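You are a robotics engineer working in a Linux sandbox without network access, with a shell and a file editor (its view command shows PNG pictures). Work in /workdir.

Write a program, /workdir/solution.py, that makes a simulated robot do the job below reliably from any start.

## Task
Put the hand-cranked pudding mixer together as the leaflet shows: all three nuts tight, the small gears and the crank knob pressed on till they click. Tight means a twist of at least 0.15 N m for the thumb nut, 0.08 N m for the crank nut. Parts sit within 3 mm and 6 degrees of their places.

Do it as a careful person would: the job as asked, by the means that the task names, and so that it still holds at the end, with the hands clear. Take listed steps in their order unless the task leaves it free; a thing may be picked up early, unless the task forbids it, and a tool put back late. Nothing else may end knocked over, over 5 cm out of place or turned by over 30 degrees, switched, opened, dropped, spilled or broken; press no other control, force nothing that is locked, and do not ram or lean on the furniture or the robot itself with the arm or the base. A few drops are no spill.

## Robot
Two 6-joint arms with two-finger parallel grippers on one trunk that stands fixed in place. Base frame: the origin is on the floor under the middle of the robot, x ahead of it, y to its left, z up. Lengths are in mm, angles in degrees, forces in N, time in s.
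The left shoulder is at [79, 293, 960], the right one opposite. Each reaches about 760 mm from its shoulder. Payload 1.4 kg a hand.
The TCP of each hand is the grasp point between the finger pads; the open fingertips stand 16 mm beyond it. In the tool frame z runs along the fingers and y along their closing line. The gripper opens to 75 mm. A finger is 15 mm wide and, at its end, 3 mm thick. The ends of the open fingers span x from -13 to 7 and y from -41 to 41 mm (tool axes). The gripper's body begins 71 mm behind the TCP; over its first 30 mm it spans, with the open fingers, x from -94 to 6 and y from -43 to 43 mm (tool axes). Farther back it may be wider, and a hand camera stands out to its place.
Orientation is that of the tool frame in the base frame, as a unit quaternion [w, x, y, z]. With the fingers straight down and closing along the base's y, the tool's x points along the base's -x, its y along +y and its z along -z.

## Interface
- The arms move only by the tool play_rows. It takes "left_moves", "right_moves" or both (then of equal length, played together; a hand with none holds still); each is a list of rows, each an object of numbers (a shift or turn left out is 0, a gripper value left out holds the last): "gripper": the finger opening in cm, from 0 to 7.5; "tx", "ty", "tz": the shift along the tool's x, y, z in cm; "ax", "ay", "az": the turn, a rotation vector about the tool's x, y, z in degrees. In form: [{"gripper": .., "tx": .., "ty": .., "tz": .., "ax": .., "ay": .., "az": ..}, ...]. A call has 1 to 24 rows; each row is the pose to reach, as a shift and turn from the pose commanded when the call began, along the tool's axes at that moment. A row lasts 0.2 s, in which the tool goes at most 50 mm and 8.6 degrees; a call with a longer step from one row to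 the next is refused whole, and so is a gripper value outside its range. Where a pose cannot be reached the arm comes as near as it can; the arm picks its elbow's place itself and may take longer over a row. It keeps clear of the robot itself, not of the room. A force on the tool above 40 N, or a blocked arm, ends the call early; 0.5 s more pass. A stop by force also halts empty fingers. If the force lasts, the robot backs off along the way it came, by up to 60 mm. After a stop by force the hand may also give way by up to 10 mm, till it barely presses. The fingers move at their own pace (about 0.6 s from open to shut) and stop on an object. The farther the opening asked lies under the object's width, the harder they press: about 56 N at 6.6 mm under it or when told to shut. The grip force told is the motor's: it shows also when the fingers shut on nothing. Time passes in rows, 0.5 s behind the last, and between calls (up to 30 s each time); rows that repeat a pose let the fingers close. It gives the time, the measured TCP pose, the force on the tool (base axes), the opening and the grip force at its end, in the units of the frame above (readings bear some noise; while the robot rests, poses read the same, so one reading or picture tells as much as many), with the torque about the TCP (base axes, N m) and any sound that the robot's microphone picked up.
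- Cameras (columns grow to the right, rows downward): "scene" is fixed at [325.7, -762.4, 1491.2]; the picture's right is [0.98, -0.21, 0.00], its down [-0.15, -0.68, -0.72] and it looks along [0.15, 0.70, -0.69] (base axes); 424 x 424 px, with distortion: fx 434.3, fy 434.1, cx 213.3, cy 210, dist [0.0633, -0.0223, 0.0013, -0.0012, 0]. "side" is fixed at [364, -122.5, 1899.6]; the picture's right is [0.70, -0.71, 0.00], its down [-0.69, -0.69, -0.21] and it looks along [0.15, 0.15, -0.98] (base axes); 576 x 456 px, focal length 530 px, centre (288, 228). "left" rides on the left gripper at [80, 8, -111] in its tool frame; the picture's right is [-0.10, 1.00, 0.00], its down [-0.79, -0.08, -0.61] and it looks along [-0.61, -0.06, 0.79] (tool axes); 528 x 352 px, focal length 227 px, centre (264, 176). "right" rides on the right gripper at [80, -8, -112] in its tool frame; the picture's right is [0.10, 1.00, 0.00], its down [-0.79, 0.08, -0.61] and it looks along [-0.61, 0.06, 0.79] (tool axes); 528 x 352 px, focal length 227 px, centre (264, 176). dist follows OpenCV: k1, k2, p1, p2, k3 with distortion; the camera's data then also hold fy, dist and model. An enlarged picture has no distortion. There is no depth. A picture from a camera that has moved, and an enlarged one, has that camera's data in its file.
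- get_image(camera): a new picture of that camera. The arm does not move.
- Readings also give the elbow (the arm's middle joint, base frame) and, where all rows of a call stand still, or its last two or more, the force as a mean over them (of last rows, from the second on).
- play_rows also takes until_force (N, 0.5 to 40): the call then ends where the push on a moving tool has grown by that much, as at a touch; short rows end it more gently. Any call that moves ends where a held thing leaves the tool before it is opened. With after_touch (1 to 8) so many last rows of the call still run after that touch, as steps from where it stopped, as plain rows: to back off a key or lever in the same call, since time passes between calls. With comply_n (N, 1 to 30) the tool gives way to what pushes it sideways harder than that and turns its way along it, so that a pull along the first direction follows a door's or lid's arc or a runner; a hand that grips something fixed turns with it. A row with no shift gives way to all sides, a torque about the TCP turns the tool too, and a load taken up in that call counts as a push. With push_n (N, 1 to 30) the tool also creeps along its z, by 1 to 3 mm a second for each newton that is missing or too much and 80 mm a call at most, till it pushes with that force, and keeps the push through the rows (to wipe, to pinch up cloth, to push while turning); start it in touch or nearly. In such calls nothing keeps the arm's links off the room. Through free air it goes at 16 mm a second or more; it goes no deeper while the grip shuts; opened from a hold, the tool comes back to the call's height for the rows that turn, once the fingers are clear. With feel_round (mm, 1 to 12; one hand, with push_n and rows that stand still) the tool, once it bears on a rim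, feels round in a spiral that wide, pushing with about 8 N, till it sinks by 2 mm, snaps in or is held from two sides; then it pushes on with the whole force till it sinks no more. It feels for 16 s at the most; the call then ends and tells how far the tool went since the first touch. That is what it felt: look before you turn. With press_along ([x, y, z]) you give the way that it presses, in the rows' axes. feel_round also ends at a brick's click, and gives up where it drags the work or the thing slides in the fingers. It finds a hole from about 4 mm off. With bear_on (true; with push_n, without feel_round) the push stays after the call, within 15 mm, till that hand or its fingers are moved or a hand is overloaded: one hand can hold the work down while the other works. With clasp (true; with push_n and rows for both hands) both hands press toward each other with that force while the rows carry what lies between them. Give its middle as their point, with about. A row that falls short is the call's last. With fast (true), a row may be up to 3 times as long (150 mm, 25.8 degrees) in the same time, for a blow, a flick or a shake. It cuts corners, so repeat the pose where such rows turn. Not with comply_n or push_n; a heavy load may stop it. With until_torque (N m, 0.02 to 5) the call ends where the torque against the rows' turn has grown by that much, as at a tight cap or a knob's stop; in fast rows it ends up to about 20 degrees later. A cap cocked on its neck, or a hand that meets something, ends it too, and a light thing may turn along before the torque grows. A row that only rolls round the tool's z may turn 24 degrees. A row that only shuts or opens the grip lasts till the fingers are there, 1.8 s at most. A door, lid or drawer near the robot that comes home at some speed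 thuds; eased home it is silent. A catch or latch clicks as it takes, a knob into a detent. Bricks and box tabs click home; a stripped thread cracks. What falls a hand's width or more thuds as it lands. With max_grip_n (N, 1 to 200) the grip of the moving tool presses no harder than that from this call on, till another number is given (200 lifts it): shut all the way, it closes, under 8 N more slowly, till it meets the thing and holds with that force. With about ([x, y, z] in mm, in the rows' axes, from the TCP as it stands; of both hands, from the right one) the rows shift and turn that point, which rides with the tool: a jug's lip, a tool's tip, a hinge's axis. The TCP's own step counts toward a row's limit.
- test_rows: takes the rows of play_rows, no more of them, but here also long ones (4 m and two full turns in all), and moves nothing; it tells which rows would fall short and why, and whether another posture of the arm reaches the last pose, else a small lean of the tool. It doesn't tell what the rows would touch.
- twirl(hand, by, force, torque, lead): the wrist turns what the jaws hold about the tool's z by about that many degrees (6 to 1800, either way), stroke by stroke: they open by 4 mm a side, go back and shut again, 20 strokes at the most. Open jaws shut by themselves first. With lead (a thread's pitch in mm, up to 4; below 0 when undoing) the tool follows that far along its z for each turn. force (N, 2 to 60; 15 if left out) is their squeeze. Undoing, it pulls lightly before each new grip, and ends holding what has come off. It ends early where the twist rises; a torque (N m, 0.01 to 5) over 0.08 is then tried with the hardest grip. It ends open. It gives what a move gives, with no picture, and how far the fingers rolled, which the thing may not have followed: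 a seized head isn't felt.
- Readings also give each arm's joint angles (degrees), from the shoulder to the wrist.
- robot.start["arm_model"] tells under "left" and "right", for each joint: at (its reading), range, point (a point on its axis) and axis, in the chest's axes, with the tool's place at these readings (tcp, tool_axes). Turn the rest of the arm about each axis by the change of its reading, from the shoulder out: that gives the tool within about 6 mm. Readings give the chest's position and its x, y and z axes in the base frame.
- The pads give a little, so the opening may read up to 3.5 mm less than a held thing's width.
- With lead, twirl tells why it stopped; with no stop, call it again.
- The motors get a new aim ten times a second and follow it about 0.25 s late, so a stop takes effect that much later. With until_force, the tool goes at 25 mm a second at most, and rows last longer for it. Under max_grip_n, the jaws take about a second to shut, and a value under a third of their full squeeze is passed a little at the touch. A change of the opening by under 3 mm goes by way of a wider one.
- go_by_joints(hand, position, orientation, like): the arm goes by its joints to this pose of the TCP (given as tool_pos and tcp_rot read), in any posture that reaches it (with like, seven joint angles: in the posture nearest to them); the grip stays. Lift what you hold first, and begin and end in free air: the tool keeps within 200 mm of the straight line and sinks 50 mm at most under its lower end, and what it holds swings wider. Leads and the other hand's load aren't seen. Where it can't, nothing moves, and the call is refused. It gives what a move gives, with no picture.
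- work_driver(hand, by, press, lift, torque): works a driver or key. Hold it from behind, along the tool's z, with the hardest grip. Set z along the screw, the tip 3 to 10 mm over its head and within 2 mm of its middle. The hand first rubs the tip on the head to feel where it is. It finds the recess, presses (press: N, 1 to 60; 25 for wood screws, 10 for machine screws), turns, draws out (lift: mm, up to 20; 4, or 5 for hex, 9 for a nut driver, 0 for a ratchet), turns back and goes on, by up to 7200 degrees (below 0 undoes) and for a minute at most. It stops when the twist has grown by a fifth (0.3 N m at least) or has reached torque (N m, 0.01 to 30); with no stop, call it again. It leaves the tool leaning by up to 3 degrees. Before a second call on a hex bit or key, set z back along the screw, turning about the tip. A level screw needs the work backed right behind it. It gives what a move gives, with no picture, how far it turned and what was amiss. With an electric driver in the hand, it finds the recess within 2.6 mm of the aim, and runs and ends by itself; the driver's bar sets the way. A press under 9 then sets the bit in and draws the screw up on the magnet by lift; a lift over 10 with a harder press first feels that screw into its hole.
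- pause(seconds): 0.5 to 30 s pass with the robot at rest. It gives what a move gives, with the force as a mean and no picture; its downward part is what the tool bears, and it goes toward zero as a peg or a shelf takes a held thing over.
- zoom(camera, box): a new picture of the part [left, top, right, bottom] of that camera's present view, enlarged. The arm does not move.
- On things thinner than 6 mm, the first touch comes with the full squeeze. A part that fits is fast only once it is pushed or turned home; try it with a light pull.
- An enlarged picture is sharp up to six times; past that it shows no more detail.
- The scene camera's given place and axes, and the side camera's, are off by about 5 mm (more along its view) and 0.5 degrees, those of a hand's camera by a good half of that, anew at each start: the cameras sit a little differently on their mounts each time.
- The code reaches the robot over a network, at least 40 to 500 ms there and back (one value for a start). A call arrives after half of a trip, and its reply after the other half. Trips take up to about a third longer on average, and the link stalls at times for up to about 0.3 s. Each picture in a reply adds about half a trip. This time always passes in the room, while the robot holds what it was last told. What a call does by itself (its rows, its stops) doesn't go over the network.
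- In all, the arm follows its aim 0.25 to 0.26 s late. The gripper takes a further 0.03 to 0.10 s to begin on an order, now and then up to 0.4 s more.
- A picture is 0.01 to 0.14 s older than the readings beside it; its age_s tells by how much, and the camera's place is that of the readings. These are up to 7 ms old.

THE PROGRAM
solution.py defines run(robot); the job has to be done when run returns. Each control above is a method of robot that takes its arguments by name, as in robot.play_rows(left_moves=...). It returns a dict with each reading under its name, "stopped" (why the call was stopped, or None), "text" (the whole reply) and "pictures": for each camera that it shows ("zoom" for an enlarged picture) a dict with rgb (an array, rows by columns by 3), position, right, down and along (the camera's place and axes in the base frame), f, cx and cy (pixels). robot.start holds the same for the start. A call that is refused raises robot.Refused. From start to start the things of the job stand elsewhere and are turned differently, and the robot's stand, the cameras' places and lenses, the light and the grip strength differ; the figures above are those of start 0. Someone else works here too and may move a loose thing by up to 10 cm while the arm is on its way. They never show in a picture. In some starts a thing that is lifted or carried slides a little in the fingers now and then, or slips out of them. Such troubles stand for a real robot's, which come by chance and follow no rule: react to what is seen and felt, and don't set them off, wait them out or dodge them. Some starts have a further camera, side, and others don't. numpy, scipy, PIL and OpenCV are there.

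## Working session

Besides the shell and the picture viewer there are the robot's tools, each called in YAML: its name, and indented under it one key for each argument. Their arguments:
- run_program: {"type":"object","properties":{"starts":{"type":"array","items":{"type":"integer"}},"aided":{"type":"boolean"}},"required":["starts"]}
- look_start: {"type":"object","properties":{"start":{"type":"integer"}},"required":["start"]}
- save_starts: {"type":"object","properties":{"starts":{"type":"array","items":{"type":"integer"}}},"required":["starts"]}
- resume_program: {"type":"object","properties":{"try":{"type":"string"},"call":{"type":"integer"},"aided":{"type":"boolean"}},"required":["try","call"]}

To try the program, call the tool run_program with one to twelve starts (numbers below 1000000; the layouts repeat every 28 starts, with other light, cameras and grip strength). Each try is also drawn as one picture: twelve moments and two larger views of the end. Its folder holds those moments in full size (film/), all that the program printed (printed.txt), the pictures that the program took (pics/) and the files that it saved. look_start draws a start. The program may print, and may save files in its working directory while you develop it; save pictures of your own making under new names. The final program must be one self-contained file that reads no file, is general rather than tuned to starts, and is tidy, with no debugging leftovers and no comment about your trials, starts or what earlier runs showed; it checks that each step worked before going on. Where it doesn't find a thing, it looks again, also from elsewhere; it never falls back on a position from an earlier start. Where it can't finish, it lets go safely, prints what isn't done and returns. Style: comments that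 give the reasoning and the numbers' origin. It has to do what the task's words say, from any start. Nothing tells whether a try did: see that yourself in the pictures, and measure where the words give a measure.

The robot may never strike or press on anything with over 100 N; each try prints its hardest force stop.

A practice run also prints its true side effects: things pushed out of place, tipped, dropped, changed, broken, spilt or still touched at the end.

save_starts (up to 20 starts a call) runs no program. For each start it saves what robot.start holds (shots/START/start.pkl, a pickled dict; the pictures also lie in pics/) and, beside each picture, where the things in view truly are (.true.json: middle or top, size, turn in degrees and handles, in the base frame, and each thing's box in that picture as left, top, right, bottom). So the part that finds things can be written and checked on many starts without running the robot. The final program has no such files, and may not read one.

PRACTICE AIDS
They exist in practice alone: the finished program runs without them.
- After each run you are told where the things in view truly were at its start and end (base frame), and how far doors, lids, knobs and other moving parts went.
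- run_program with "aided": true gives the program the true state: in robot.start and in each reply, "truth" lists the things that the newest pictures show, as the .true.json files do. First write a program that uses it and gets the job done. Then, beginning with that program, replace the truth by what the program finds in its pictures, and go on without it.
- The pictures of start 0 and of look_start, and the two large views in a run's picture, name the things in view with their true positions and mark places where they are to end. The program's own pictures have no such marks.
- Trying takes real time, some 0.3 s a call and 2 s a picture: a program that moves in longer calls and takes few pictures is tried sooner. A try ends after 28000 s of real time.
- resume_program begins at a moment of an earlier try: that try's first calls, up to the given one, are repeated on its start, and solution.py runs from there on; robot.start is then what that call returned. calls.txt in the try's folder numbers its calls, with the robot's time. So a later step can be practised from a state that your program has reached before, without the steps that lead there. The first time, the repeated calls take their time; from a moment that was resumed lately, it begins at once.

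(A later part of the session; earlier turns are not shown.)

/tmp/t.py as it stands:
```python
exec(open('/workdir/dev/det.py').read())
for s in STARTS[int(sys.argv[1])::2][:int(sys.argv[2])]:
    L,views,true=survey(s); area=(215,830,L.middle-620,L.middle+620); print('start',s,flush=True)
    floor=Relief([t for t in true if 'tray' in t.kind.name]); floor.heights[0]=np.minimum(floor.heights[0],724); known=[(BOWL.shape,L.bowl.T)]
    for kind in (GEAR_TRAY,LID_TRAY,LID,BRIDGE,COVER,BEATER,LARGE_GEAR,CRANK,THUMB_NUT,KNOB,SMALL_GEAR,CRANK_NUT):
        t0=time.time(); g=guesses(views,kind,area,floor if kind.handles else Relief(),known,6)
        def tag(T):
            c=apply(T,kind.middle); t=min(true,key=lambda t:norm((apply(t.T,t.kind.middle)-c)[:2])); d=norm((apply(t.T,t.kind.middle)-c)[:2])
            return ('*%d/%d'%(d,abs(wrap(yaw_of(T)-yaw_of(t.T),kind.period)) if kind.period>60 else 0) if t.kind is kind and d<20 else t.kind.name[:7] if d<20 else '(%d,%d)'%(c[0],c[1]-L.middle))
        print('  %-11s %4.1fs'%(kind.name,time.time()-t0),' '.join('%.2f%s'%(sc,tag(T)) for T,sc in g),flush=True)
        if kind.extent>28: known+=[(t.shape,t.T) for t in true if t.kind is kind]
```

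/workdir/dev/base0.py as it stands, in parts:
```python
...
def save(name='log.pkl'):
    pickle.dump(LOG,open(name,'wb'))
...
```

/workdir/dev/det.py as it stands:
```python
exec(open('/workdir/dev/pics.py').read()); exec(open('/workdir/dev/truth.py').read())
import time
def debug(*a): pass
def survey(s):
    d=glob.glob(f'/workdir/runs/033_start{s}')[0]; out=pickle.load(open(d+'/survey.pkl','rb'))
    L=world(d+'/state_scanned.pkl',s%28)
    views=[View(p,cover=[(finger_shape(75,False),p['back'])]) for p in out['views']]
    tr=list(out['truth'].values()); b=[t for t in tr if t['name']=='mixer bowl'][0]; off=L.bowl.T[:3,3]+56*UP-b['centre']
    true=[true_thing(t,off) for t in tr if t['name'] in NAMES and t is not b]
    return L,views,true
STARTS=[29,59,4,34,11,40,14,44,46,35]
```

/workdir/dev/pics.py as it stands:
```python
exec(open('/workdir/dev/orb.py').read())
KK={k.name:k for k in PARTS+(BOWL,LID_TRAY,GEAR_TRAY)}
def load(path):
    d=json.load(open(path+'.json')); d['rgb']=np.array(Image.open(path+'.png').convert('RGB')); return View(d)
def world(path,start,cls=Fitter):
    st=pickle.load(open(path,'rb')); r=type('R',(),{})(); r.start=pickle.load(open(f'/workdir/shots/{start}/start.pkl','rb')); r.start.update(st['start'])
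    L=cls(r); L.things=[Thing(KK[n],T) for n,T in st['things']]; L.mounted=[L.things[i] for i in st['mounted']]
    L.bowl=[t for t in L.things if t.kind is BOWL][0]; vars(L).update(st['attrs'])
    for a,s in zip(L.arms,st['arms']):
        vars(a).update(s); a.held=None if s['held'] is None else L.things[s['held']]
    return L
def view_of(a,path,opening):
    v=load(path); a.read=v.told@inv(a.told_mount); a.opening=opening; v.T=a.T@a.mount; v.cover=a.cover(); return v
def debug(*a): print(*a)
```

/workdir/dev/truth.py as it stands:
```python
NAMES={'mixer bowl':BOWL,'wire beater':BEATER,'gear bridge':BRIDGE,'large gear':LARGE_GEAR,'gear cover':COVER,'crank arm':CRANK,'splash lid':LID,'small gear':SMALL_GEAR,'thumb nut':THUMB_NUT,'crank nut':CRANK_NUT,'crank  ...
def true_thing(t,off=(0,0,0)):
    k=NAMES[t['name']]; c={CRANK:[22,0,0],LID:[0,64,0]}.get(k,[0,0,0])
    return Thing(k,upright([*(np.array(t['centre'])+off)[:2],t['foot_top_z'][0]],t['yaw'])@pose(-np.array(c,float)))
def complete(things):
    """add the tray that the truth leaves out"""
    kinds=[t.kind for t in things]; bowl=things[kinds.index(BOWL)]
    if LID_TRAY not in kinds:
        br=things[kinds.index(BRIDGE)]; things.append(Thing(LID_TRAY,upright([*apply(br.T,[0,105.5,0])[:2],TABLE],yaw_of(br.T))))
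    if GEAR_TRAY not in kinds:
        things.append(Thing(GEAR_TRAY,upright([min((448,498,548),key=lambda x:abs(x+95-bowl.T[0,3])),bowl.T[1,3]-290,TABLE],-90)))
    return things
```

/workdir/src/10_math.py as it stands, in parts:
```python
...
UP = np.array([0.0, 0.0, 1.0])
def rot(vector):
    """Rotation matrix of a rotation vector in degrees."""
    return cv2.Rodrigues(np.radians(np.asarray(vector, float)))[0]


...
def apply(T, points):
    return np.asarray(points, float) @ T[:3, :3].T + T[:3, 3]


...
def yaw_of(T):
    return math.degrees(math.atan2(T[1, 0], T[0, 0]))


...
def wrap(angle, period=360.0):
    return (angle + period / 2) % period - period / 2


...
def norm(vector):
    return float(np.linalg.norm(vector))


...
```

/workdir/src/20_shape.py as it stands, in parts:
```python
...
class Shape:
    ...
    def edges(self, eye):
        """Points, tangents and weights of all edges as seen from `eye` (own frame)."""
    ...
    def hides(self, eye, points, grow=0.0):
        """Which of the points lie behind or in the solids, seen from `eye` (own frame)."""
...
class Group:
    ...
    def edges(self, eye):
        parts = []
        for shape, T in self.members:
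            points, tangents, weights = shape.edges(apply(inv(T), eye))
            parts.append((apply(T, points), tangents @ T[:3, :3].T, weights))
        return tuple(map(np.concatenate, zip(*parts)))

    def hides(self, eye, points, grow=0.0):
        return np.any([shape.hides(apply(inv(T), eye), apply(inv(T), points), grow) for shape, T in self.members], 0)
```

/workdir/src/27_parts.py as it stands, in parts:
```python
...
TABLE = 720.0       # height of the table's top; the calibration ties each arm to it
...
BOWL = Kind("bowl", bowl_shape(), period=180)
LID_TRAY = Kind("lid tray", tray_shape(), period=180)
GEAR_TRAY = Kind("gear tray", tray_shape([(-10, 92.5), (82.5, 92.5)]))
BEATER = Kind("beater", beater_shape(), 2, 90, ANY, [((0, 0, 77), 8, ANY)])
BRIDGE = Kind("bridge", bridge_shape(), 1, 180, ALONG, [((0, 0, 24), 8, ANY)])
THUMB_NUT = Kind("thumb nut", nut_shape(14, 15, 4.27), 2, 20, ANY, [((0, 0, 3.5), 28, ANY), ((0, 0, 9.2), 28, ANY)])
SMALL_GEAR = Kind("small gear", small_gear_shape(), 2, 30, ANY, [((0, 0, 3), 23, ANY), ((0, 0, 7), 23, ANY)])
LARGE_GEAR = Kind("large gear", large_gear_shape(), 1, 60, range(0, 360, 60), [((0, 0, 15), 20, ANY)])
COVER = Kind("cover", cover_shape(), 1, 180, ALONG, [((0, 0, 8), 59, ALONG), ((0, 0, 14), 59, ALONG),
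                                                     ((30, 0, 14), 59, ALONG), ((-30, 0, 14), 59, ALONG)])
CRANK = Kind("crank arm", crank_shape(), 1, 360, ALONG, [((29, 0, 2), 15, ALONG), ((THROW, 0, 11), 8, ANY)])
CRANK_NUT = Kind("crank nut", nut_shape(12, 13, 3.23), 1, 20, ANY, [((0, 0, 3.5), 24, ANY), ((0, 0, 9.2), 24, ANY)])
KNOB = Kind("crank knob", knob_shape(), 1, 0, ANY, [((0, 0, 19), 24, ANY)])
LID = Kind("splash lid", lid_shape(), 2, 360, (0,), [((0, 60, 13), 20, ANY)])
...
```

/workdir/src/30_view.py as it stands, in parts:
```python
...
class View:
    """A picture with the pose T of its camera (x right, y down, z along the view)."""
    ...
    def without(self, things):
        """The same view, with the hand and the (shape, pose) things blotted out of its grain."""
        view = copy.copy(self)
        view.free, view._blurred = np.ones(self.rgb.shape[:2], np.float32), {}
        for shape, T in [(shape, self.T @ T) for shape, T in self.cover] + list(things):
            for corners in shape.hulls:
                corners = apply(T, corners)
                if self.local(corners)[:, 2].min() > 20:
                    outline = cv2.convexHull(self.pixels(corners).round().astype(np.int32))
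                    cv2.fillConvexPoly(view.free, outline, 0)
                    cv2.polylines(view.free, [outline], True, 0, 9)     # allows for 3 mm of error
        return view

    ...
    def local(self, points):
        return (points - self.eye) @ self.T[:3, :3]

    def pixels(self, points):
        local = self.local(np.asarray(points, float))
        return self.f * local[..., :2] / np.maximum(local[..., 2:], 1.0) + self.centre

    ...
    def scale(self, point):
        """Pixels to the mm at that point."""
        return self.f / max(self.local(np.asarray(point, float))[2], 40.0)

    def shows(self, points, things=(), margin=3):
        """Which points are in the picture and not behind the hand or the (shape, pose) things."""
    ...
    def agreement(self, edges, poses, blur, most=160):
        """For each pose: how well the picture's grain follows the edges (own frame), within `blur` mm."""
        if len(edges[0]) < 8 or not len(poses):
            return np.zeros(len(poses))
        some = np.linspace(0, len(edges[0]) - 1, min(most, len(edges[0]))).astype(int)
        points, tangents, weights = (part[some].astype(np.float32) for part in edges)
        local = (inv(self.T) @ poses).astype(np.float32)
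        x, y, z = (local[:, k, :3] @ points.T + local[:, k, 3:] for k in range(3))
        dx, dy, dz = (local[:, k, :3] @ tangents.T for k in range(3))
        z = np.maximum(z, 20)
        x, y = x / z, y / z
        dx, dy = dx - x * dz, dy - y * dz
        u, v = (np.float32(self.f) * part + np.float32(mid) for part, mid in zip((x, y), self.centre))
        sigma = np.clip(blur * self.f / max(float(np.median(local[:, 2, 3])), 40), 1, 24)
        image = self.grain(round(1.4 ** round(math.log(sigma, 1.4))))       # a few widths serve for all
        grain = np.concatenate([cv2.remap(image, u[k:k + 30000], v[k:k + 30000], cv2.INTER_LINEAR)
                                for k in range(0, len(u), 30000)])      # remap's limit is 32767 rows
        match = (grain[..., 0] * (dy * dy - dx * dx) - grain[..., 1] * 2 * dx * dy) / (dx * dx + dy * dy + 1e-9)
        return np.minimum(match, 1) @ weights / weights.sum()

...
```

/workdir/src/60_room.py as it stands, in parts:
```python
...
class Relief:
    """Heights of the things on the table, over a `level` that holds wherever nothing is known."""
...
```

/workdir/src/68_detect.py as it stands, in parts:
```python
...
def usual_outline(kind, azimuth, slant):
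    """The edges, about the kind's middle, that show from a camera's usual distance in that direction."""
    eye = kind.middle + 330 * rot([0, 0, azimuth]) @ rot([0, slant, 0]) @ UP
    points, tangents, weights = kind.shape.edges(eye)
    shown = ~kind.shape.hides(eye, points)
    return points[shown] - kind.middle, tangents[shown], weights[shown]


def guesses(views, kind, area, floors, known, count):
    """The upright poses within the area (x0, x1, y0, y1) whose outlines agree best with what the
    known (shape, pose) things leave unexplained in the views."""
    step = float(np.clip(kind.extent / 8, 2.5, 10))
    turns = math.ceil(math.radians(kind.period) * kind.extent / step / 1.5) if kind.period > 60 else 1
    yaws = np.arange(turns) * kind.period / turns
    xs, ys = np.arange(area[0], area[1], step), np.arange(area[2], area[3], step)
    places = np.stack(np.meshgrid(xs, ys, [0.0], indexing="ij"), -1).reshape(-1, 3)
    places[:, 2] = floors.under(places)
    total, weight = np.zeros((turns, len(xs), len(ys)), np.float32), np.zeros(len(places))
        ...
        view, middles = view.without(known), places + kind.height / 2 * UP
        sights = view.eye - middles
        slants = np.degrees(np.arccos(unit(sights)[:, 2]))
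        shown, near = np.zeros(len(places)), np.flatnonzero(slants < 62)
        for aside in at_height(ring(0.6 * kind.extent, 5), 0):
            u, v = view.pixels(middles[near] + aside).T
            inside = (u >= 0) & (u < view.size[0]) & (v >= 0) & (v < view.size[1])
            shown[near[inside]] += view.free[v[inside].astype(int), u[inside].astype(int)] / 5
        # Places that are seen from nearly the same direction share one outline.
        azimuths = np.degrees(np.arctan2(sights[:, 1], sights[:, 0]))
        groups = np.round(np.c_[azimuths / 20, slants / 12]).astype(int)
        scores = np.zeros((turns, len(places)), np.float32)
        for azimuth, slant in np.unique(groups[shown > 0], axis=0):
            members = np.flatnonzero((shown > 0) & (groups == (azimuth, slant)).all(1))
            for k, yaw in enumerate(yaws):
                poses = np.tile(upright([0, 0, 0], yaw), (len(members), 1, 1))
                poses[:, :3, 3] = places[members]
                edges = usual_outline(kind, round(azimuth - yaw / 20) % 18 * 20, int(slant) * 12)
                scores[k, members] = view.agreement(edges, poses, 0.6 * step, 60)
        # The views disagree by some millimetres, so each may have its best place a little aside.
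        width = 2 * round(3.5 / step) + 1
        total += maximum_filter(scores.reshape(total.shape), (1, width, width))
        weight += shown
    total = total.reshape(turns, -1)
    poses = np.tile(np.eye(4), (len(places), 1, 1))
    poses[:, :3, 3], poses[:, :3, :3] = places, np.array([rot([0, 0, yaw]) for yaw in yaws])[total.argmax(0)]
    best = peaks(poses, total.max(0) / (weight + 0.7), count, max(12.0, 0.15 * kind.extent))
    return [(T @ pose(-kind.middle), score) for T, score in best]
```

```bash
cd /workdir; python3 - <<'E'
p='src/30_view.py'; s=open(p).read()
s=s.replace('''                if self.local(corners)[:, 2].min() > 20:''','''                # A tray's floor has no edges of its own, and parts stand on it.
                if self.local(corners)[:, 2].min() > 20 and corners[:, 2].max() > TABLE + 6:''')
s=s.replace('''        """For each pose: how well the picture's grain follows the edges (own frame), within `blur` mm."""
''','''        """For each pose: how well the picture's grain follows the edges (own frame), within `blur` mm.
        With several columns of weights, there is a score for each."""
''')
s=s.replace("return np.minimum(match, 1) @ weights / weights.sum()","return np.minimum(match, 1) @ weights / (weights.sum(0) + 1e-9)")
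open(p,'w').write(s)
p='src/68_detect.py'; s=open(p).read()
s=s.replace('''    """The edges, about the kind's middle, that show from a camera's usual distance in that direction."""
    eye = kind.middle + 330 * rot([0, 0, azimuth]) @ rot([0, slant, 0]) @ UP
    points, tangents, weights = kind.shape.edges(eye)
    shown = ~kind.shape.hides(eye, points)
    return points[shown] - kind.middle, tangents[shown], weights[shown]
''','''    """The edges, about the kind's middle, that show from a camera's usual distance in that direction.

    Their weights are dealt into columns by the way they run in the picture: a mere line then
    agrees with one column only."""
    R = rot([0, 0, azimuth]) @ rot([0, slant, 0])
    eye = kind.middle + 330 * R @ UP
    points, tangents, weights = kind.shape.edges(eye)
    shown = np.flatnonzero(~kind.shape.hides(eye, points))
    ways = np.round(np.arctan2(tangents @ R[:, 1], tangents @ R[:, 0]) / (math.pi / 4)) % 4
    columns = [shown[ways[shown] == way] for way in range(4)]
    columns = [some for some in columns if weights[some].sum() > 0.05 * weights[shown].sum()]
    rows = [some[np.linspace(0, len(some) - 1, 64 // len(columns)).astype(int)] for some in columns]
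    dealt = np.kron(np.eye(len(rows)), np.ones((len(rows[0]), 1)))
    rows = np.concatenate(rows)
    return points[rows] - kind.middle, tangents[rows], dealt * weights[rows, None]
''')
s=s.replace('''                scores[k, members] = view.agreement(edges, poses, 0.6 * step, 60)
''','''                shares = view.agreement(edges, poses, 0.6 * step)
                scores[k, members] = np.exp(np.log(np.maximum(shares, 0.02)).mean(1))
''')
open(p,'w').write(s)
E
export OMP_NUM_THREADS=1; timeout 200 python3 /tmp/t.py 0 1 > /tmp/o0 & timeout 200 python3 /tmp/t.py 1 1 > /tmp/o1; wait; cat /tmp/o0 /tmp/o1
```

```text
start 29
  gear tray   20.6s 0.28(655,-480) 0.26*4/3 0.25(525,270) 0.24(615,-470) 0.24(615,20) 0.23lid tra
  lid tray    12.3s 0.47*7/1 0.42(635,10) 0.40(515,310) 0.39bridge 0.38(605,300) 0.37(595,60)
  splash lid   9.0s 0.51*7/5 0.44(505,0) 0.42*1/2 0.39(505,20) 0.39(515,-20) 0.36(625,360)
  bridge       7.5s 0.30*4/2 0.26(605,-110) 0.22(395,450) 0.21(445,350) 0.21(585,290) 0.20(455,330)
  cover        4.7s 0.34(656,124) 0.32(647,133) 0.30(417,253) 0.29*3/0 0.29(674,-114) 0.28(720,78)
  beater       4.8s 0.53*10/1 0.48*2/6 0.30(599,322) 0.28(407,-417) 0.28(715,-290) 0.27(602,344)
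  large gear   3.7s 0.30(635,286) 0.27(724,70) 0.26(641,298) 0.25(635,378) 0.25*2/0 0.25(531,431)
  crank arm    8.4s 0.69*12/26 0.58splash  0.55*5/5 0.51*18/68 0.50*8/5 0.49(510,286)
  thumb nut    4.1s 0.52*3/0 0.43(375,210) 0.43*4/0 0.34(495,262) 0.34(587,245) 0.32(645,395)
  crank knob   4.4s 0.61(490,265) 0.59*4/0 0.54(592,-272) 0.46(370,215) 0.40(555,322) 0.39small g
  small gear   4.1s 0.36(592,280) 0.35(590,267) 0.33(595,295) 0.32(645,-275) 0.30(392,325) 0.30(645,395)
  crank nut    4.0s 0.49(490,262) 0.42(375,212) 0.42*3/0 0.40(587,242) 0.36(582,-270) 0.33(612,392)
start 59
  gear tray   20.4s 0.29*4/1 0.29splash  0.28lid tra 0.27(615,20) 0.26(435,470) 0.25(595,50)
  lid tray    12.4s 0.54*3/2 0.41(595,50) 0.40(485,310) 0.37(565,-300) 0.36(545,110) 0.34(485,340)
  splash lid   8.4s 0.63*5/2 0.55(485,0) 0.48*4/6 0.44(495,-20) 0.40(485,20) 0.38(545,370)
  bridge       9.0s 0.26(555,-120) 0.24(275,-260) 0.24(375,370) 0.23(285,260) 0.23(285,320) 0.22*6/8
  cover        4.4s 0.41(665,60) 0.39(656,69) 0.37*2/0 0.33(656,51) 0.33(656,97) 0.32(665,78)
  beater       5.0s 0.37*3/3 0.37*5/4 0.32(291,304) 0.31*10/3 0.29(298,340) 0.28(291,289)
  large gear   3.8s 0.30*4/0 0.24(777,-60) 0.22(315,330) 0.22(588,342) 0.21splash  0.21(315,345)
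  crank arm    8.7s 0.55(581,-164) 0.49*4/5 0.48(567,-164) 0.47gear tr 0.46thumb n 0.44*10/5
  thumb nut    4.7s 0.53*2/0 0.40(312,325) 0.40(312,312) 0.39(312,337) 0.35(535,-365) 0.33*3/0
  crank knob   3.9s 0.53(532,-370) 0.50(302,-410) 0.49(235,372) 0.44*1/0 0.38(310,332) 0.38(310,317)
  small gear   4.1s 0.38(312,342) 0.37(312,330) 0.36(310,292) 0.34(312,317) 0.34(312,355) 0.27(310,275)
  crank nut    4.2s 0.60(535,-367) 0.45*0/0 0.38(535,-275) 0.36(312,312) 0.35(312,332) 0.35(312,300)
```

```bash
cd /workdir; python3 - <<'E'
p='src/68_detect.py'; s=open(p).read()
s=s.replace('''        # Places that are seen from''','''        shown = shown > (0.5 if kind.extent < 60 else 0.3)
        # Places that are seen from''')
s=s.replace("groups[shown > 0]","groups[shown]").replace("(shown > 0) & ","shown & ")
open(p,'w').write(s)
E
cat > /tmp/t.py <<'E'
exec(open('/workdir/dev/det.py').read())
mode=sys.argv[1]; soft=float(sys.argv[2])
def grain(self,sigma):
    if ("grain", sigma) not in self._blurred:
        pre=max(0.8,sigma*float(mode))
        image = cv2.GaussianBlur(self.rgb.astype(np.float32), (0, 0), pre)
        gx, gy = (cv2.Sobel(image, cv2.CV_32F, *d, scale=0.25*pre/0.8) for d in ((1, 0), (0, 1)))
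        level = (image.mean(2) + 25) ** 2
        parts = np.dstack([(gx * gx - gy * gy).sum(2), 2 * (gx * gy).sum(2)]) / level[..., None]
        parts /= np.linalg.norm(parts, axis=2, keepdims=True) + soft ** 2
        parts *= self.free[..., None]
        post=math.sqrt(max(sigma**2-pre**2,.25))
        self._blurred["grain", sigma] = cv2.GaussianBlur(parts, (0, 0), post) * math.hypot(1, post / pre/1.75)
    return self._blurred["grain", sigma]
View.grain=grain
kinds=eval(sys.argv[3]); R={k:[] for k in kinds}
for s in STARTS[:int(sys.argv[4])]:
    L,views,true=survey(s); area=(215,830,L.middle-620,L.middle+620)
    floor=Relief([t for t in true if 'tray' in t.kind.name]); floor.heights[0]=np.minimum(floor.heights[0],724); known=[(BOWL.shape,L.bowl.T)]
    for kind in (GEAR_TRAY,LID_TRAY,LID,BRIDGE,COVER,BEATER,LARGE_GEAR,CRANK,THUMB_NUT,KNOB,SMALL_GEAR,CRANK_NUT):
        if kind in kinds:
            g=guesses(views,kind,area,floor if kind.handles else Relief(),known,30)
            for t in true:
                if t.kind is kind:
                    r=[i for i,(T,sc) in enumerate(g) if norm((apply(T,kind.middle)-apply(t.T,kind.middle))[:2])<max(8,kind.extent/8) and(kind.period<=60 or abs(wrap(yaw_of(T)-yaw_of(t.T),kind.period))<15)]
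                    R[kind].append(r[0] if r else 99)
        if kind.extent>28: known+=[(t.shape,t.T) for t in true if t.kind is kind]
print(sys.argv[1:3])
for k in kinds: print('  ',k.name,R[k])
E
export OMP_NUM_THREADS=1; K='[LARGE_GEAR,THUMB_NUT,KNOB,SMALL_GEAR,CRANK_NUT]'; (timeout 250 python3 /tmp/t.py 0 0.15 "$K" 4; timeout 250 python3 /tmp/t.py 0.9 0.15 "$K" 4) > /tmp/o0 & (timeout 250 python3 /tmp/t.py 0.9 0.3 "$K" 4; timeout 250 python3 /tmp/t.py 0 0.3 "$K" 4) > /tmp/o1; wait; cat /tmp/o0 /tmp/o1
```

```text
['0', '0.15']
   large gear [23, 2, 6, 1]
   thumb nut [9, 0, 9, 0, 10, 99, 23, 0]
   crank knob [0, 1, 1, 0]
   small gear [99, 99, 99, 99, 99, 99, 99, 99]
   crank nut [4, 2, 1, 1]
['0.9', '0.15']
   large gear [99, 21, 15, 14]
   thumb nut [4, 0, 5, 0, 17, 21, 2, 0]
   crank knob [0, 2, 2, 0]
   small gear [99, 99, 99, 99, 99, 99, 99, 99]
   crank nut [4, 2, 1, 0]
['0.9', '0.3']
   large gear [24, 7, 2, 1]
   thumb nut [4, 0, 7, 0, 9, 22, 2, 0]
   crank knob [1, 2, 1, 0]
   small gear [99, 99, 99, 99, 99, 99, 99, 99]
   crank nut [0, 2, 0, 1]
['0', '0.3']
   large gear [14, 3, 1, 0]
   thumb nut [8, 0, 10, 0, 8, 99, 99, 0]
   crank knob [1, 2, 0, 0]
   small gear [99, 99, 99, 99, 99, 99, 99, 99]
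   crank nut [0, 4, 0, 1]
```

```bash
cd /workdir; cat > /tmp/t.py <<'E'
exec(open('/workdir/dev/det.py').read())
kinds=[THUMB_NUT,CRANK_NUT,SMALL_GEAR,KNOB,LARGE_GEAR,CRANK,BEATER]
rows=[]
for k in kinds:
    row=[]
    for s in STARTS:
        L,views,true=survey(s)
        t=[t for t in true if t.kind is k][0]; c=apply(t.T,k.middle)+k.height/2*UP
        vs=[v for v in views if v.shows(c[None],[(BOWL.shape,L.bowl.T)],25)[0]]
        vs.sort(key=lambda v:norm(v.eye-c)); print(k.name[:7],len(vs),end='; ')
        pair=[]
        for v in (vs[0],vs[len(vs)//2]):
            u=v.pixels(c); r=max(k.extent,k.height/2)*1.7*v.scale(c)
            M=np.array([[r/60,0,u[0]-r],[0,r/60,u[1]-r]]); pair.append(cv2.warpAffine(v.rgb,M,(120,120),flags=cv2.WARP_INVERSE_MAP|cv2.INTER_LINEAR))
        row.append(np.vstack(pair) if k in(CRANK,) else pair[0])
    rows.append(np.hstack(row))
Image.fromarray(np.vstack(rows)).save('/tmp/a.png')
E
timeout 250 python3 /tmp/t.py
```

```text
thumb n 1; thumb n 1; thumb n 1; thumb n 1; thumb n 3; thumb n 1; thumb n 2; thumb n 1; thumb n 2; thumb n 2; crank n 1; crank n 2; crank n 3; crank n 2; crank n 2; crank n 2; crank n 1; crank n 2; crank n 2; crank n 2; small g 2; small g 2; small g 3; small g 2; small g 1; small g 3; small g 2; small g 2; small g 4; small g 3; crank k 3; crank k 2; crank k 2; crank k 3; crank k 1; crank k 4; crank k 3; crank k 2; crank k 1; crank k 3; large g 3; large g 3; large g 2; large g 2; large g 2; large g 2; large g 2; large g 2; large g 3; large g 3; crank a 1; crank a 2; crank a 2; crank a 2; crank a 1; crank a 1; crank a 1; crank a 1; crank a 4; crank a 3; beater 3; beater 1; beater 2; beater 1; beater 2; beater 2; beater 2; beater 2; beater 2; beater 3; 
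```

View /tmp/a.png

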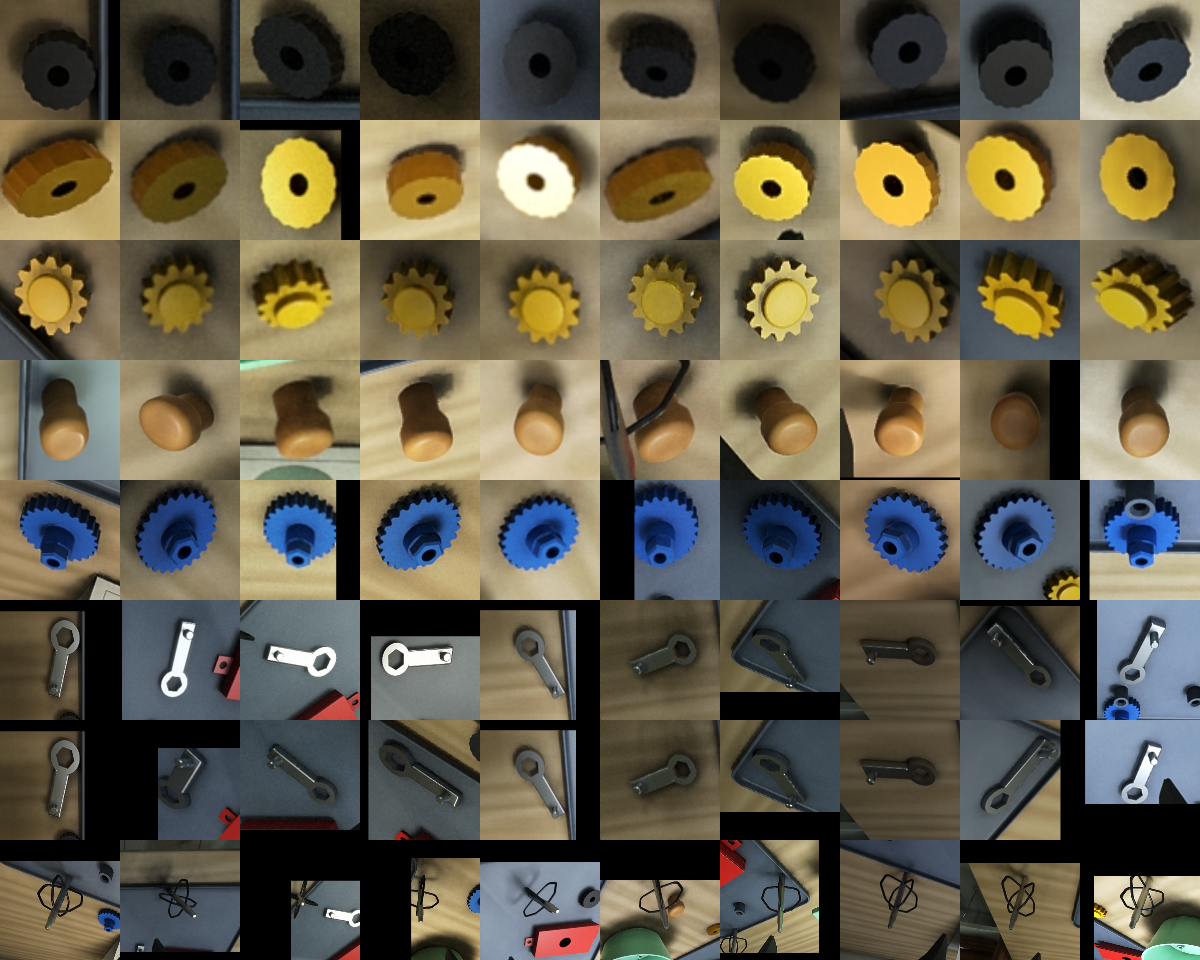

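```bash
cd /workdir && ls -la . src dev && wc -l src/*.py dev/*.py
```

```text
.:
total 136
drwxr-xr-x  8 agent agent   4096 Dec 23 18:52 .
drwxr-xr-x 22 root  root    4096 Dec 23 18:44 ..
drwxr-xr-x  2 agent agent   4096 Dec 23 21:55 dev
drwxr-xr-x  2 agent agent   4096 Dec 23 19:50 pics
drwxr-xr-x 56 agent agent   4096 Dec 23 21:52 runs
drwxr-xr-x 22 agent agent   4096 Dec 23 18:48 shots
-rw-r--r--  1 agent agent 102840 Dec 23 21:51 solution.py
drwxr-xr-x  2 agent agent   4096 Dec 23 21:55 src
drwxr-xr-x  3 agent agent   4096 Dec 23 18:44 start0

dev:
total 180
drwxr-xr-x 2 agent agent  4096 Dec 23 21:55 .
drwxr-xr-x 8 agent agent  4096 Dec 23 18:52 ..
-rw-r--r-- 1 agent agent   791 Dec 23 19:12 armfit.py
-rw-r--r-- 1 agent agent  4691 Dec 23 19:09 ba.py
-rw-r--r-- 1 agent agent  2567 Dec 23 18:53 base0.py
-rw-r--r-- 1 agent agent   797 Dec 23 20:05 build.py
-rw-r--r-- 1 agent agent   672 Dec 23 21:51 collect.py
-rw-r--r-- 1 agent agent   616 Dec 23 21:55 det.py
-rw-r--r-- 1 agent agent   904 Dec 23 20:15 e1.py
-rw-r--r-- 1 agent agent  1070 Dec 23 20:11 e2.py
-rw-r--r-- 1 agent agent  2096 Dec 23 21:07 e3.py
-rw-r--r-- 1 agent agent   988 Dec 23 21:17 e4.py
-rw-r--r-- 1 agent agent  1281 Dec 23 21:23 e5.py
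-rw-r--r-- 1 agent agent  2113 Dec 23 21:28 e6.py
-rw-r--r-- 1 agent agent  2136 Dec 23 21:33 e7.py
-rw-r--r-- 1 agent agent   681 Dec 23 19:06 finger0.py
-rw-r--r-- 1 agent agent  1344 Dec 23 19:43 fitpart.py
-rw-r--r-- 1 agent agent  1094 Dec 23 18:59 kin0.py
-rw-r--r-- 1 agent agent 55956 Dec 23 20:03 layouts.pkl
-rw-r--r-- 1 agent agent  1677 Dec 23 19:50 layouts.py
-rw-r--r-- 1 agent agent  1126 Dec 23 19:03 lib.py
-rw-r--r-- 1 agent agent   717 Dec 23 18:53 mont.py
-rw-r--r-- 1 agent agent   489 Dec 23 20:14 offline.py
-rw-r--r-- 1 agent agent  1703 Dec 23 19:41 orb.py
-rw-r--r-- 1 agent agent   913 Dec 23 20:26 pics.py
-rw-r--r-- 1 agent agent  1774 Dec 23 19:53 probe1.py
-rw-r--r-- 1 agent agent  1051 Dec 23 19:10 shapes0.py
-rw-r--r-- 1 agent agent  4037 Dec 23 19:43 shapes1.py
-rw-r--r-- 1 agent agent  3712 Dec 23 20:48 state.py
-rw-r--r-- 1 agent agent  1254 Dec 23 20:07 tap.py
-rw-r--r-- 1 agent agent   981 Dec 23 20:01 truth.py

src:
total 124
drwxr-xr-x 2 agent agent  4096 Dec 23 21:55 .
drwxr-xr-x 8 agent agent  4096 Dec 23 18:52 ..
-rw-r--r-- 1 agent agent  1938 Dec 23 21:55 10_math.py
-rw-r--r-- 1 agent agent  7825 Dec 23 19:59 20_shape.py
-rw-r--r-- 1 agent agent  2698 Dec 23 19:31 25_hand.py
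-rw-r--r-- 1 agent agent  9644 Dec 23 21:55 27_parts.py
-rw-r--r-- 1 agent agent 12967 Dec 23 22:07 30_view.py
-rw-r--r-- 1 agent agent  3996 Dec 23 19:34 40_kin.py
-rw-r--r-- 1 agent agent 12208 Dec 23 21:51 50_arm.py
-rw-r--r-- 1 agent agent  6172 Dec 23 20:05 60_room.py
-rw-r--r-- 1 agent agent  6944 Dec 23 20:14 65_plan.py
-rw-r--r-- 1 agent agent  4060 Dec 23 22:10 68_detect.py
-rw-r--r-- 1 agent agent 11701 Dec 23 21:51 70_sight.py
-rw-r--r-- 1 agent agent 13090 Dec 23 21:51 80_hands.py
-rw-r--r-- 1 agent agent  6052 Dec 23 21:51 85_mixer.py
    84 src/10_math.py
   166 src/20_shape.py
    51 src/25_hand.py
   226 src/27_parts.py
   248 src/30_view.py
    78 src/40_kin.py
   247 src/50_arm.py
   122 src/60_room.py
   148 src/65_plan.py
    66 src/68_detect.py
   213 src/70_sight.py
   255 src/80_hands.py
   113 src/85_mixer.py
    14 dev/armfit.py
    78 dev/ba.py
    54 dev/base0.py
    11 dev/build.py
    12 dev/collect.py
    11 dev/det.py
    16 dev/e1.py
    17 dev/e2.py
    32 dev/e3.py
    14 dev/e4.py
    21 dev/e5.py
    31 dev/e6.py
    31 dev/e7.py
    12 dev/finger0.py
    20 dev/fitpart.py
    20 dev/kin0.py
    25 dev/layouts.py
    20 dev/lib.py
    13 dev/mont.py
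    12 dev/offline.py
    29 dev/orb.py
    14 dev/pics.py
    33 dev/probe1.py
    18 dev/shapes0.py
    61 dev/shapes1.py
    53 dev/state.py
    25 dev/tap.py
    12 dev/truth.py
  2726 total
```

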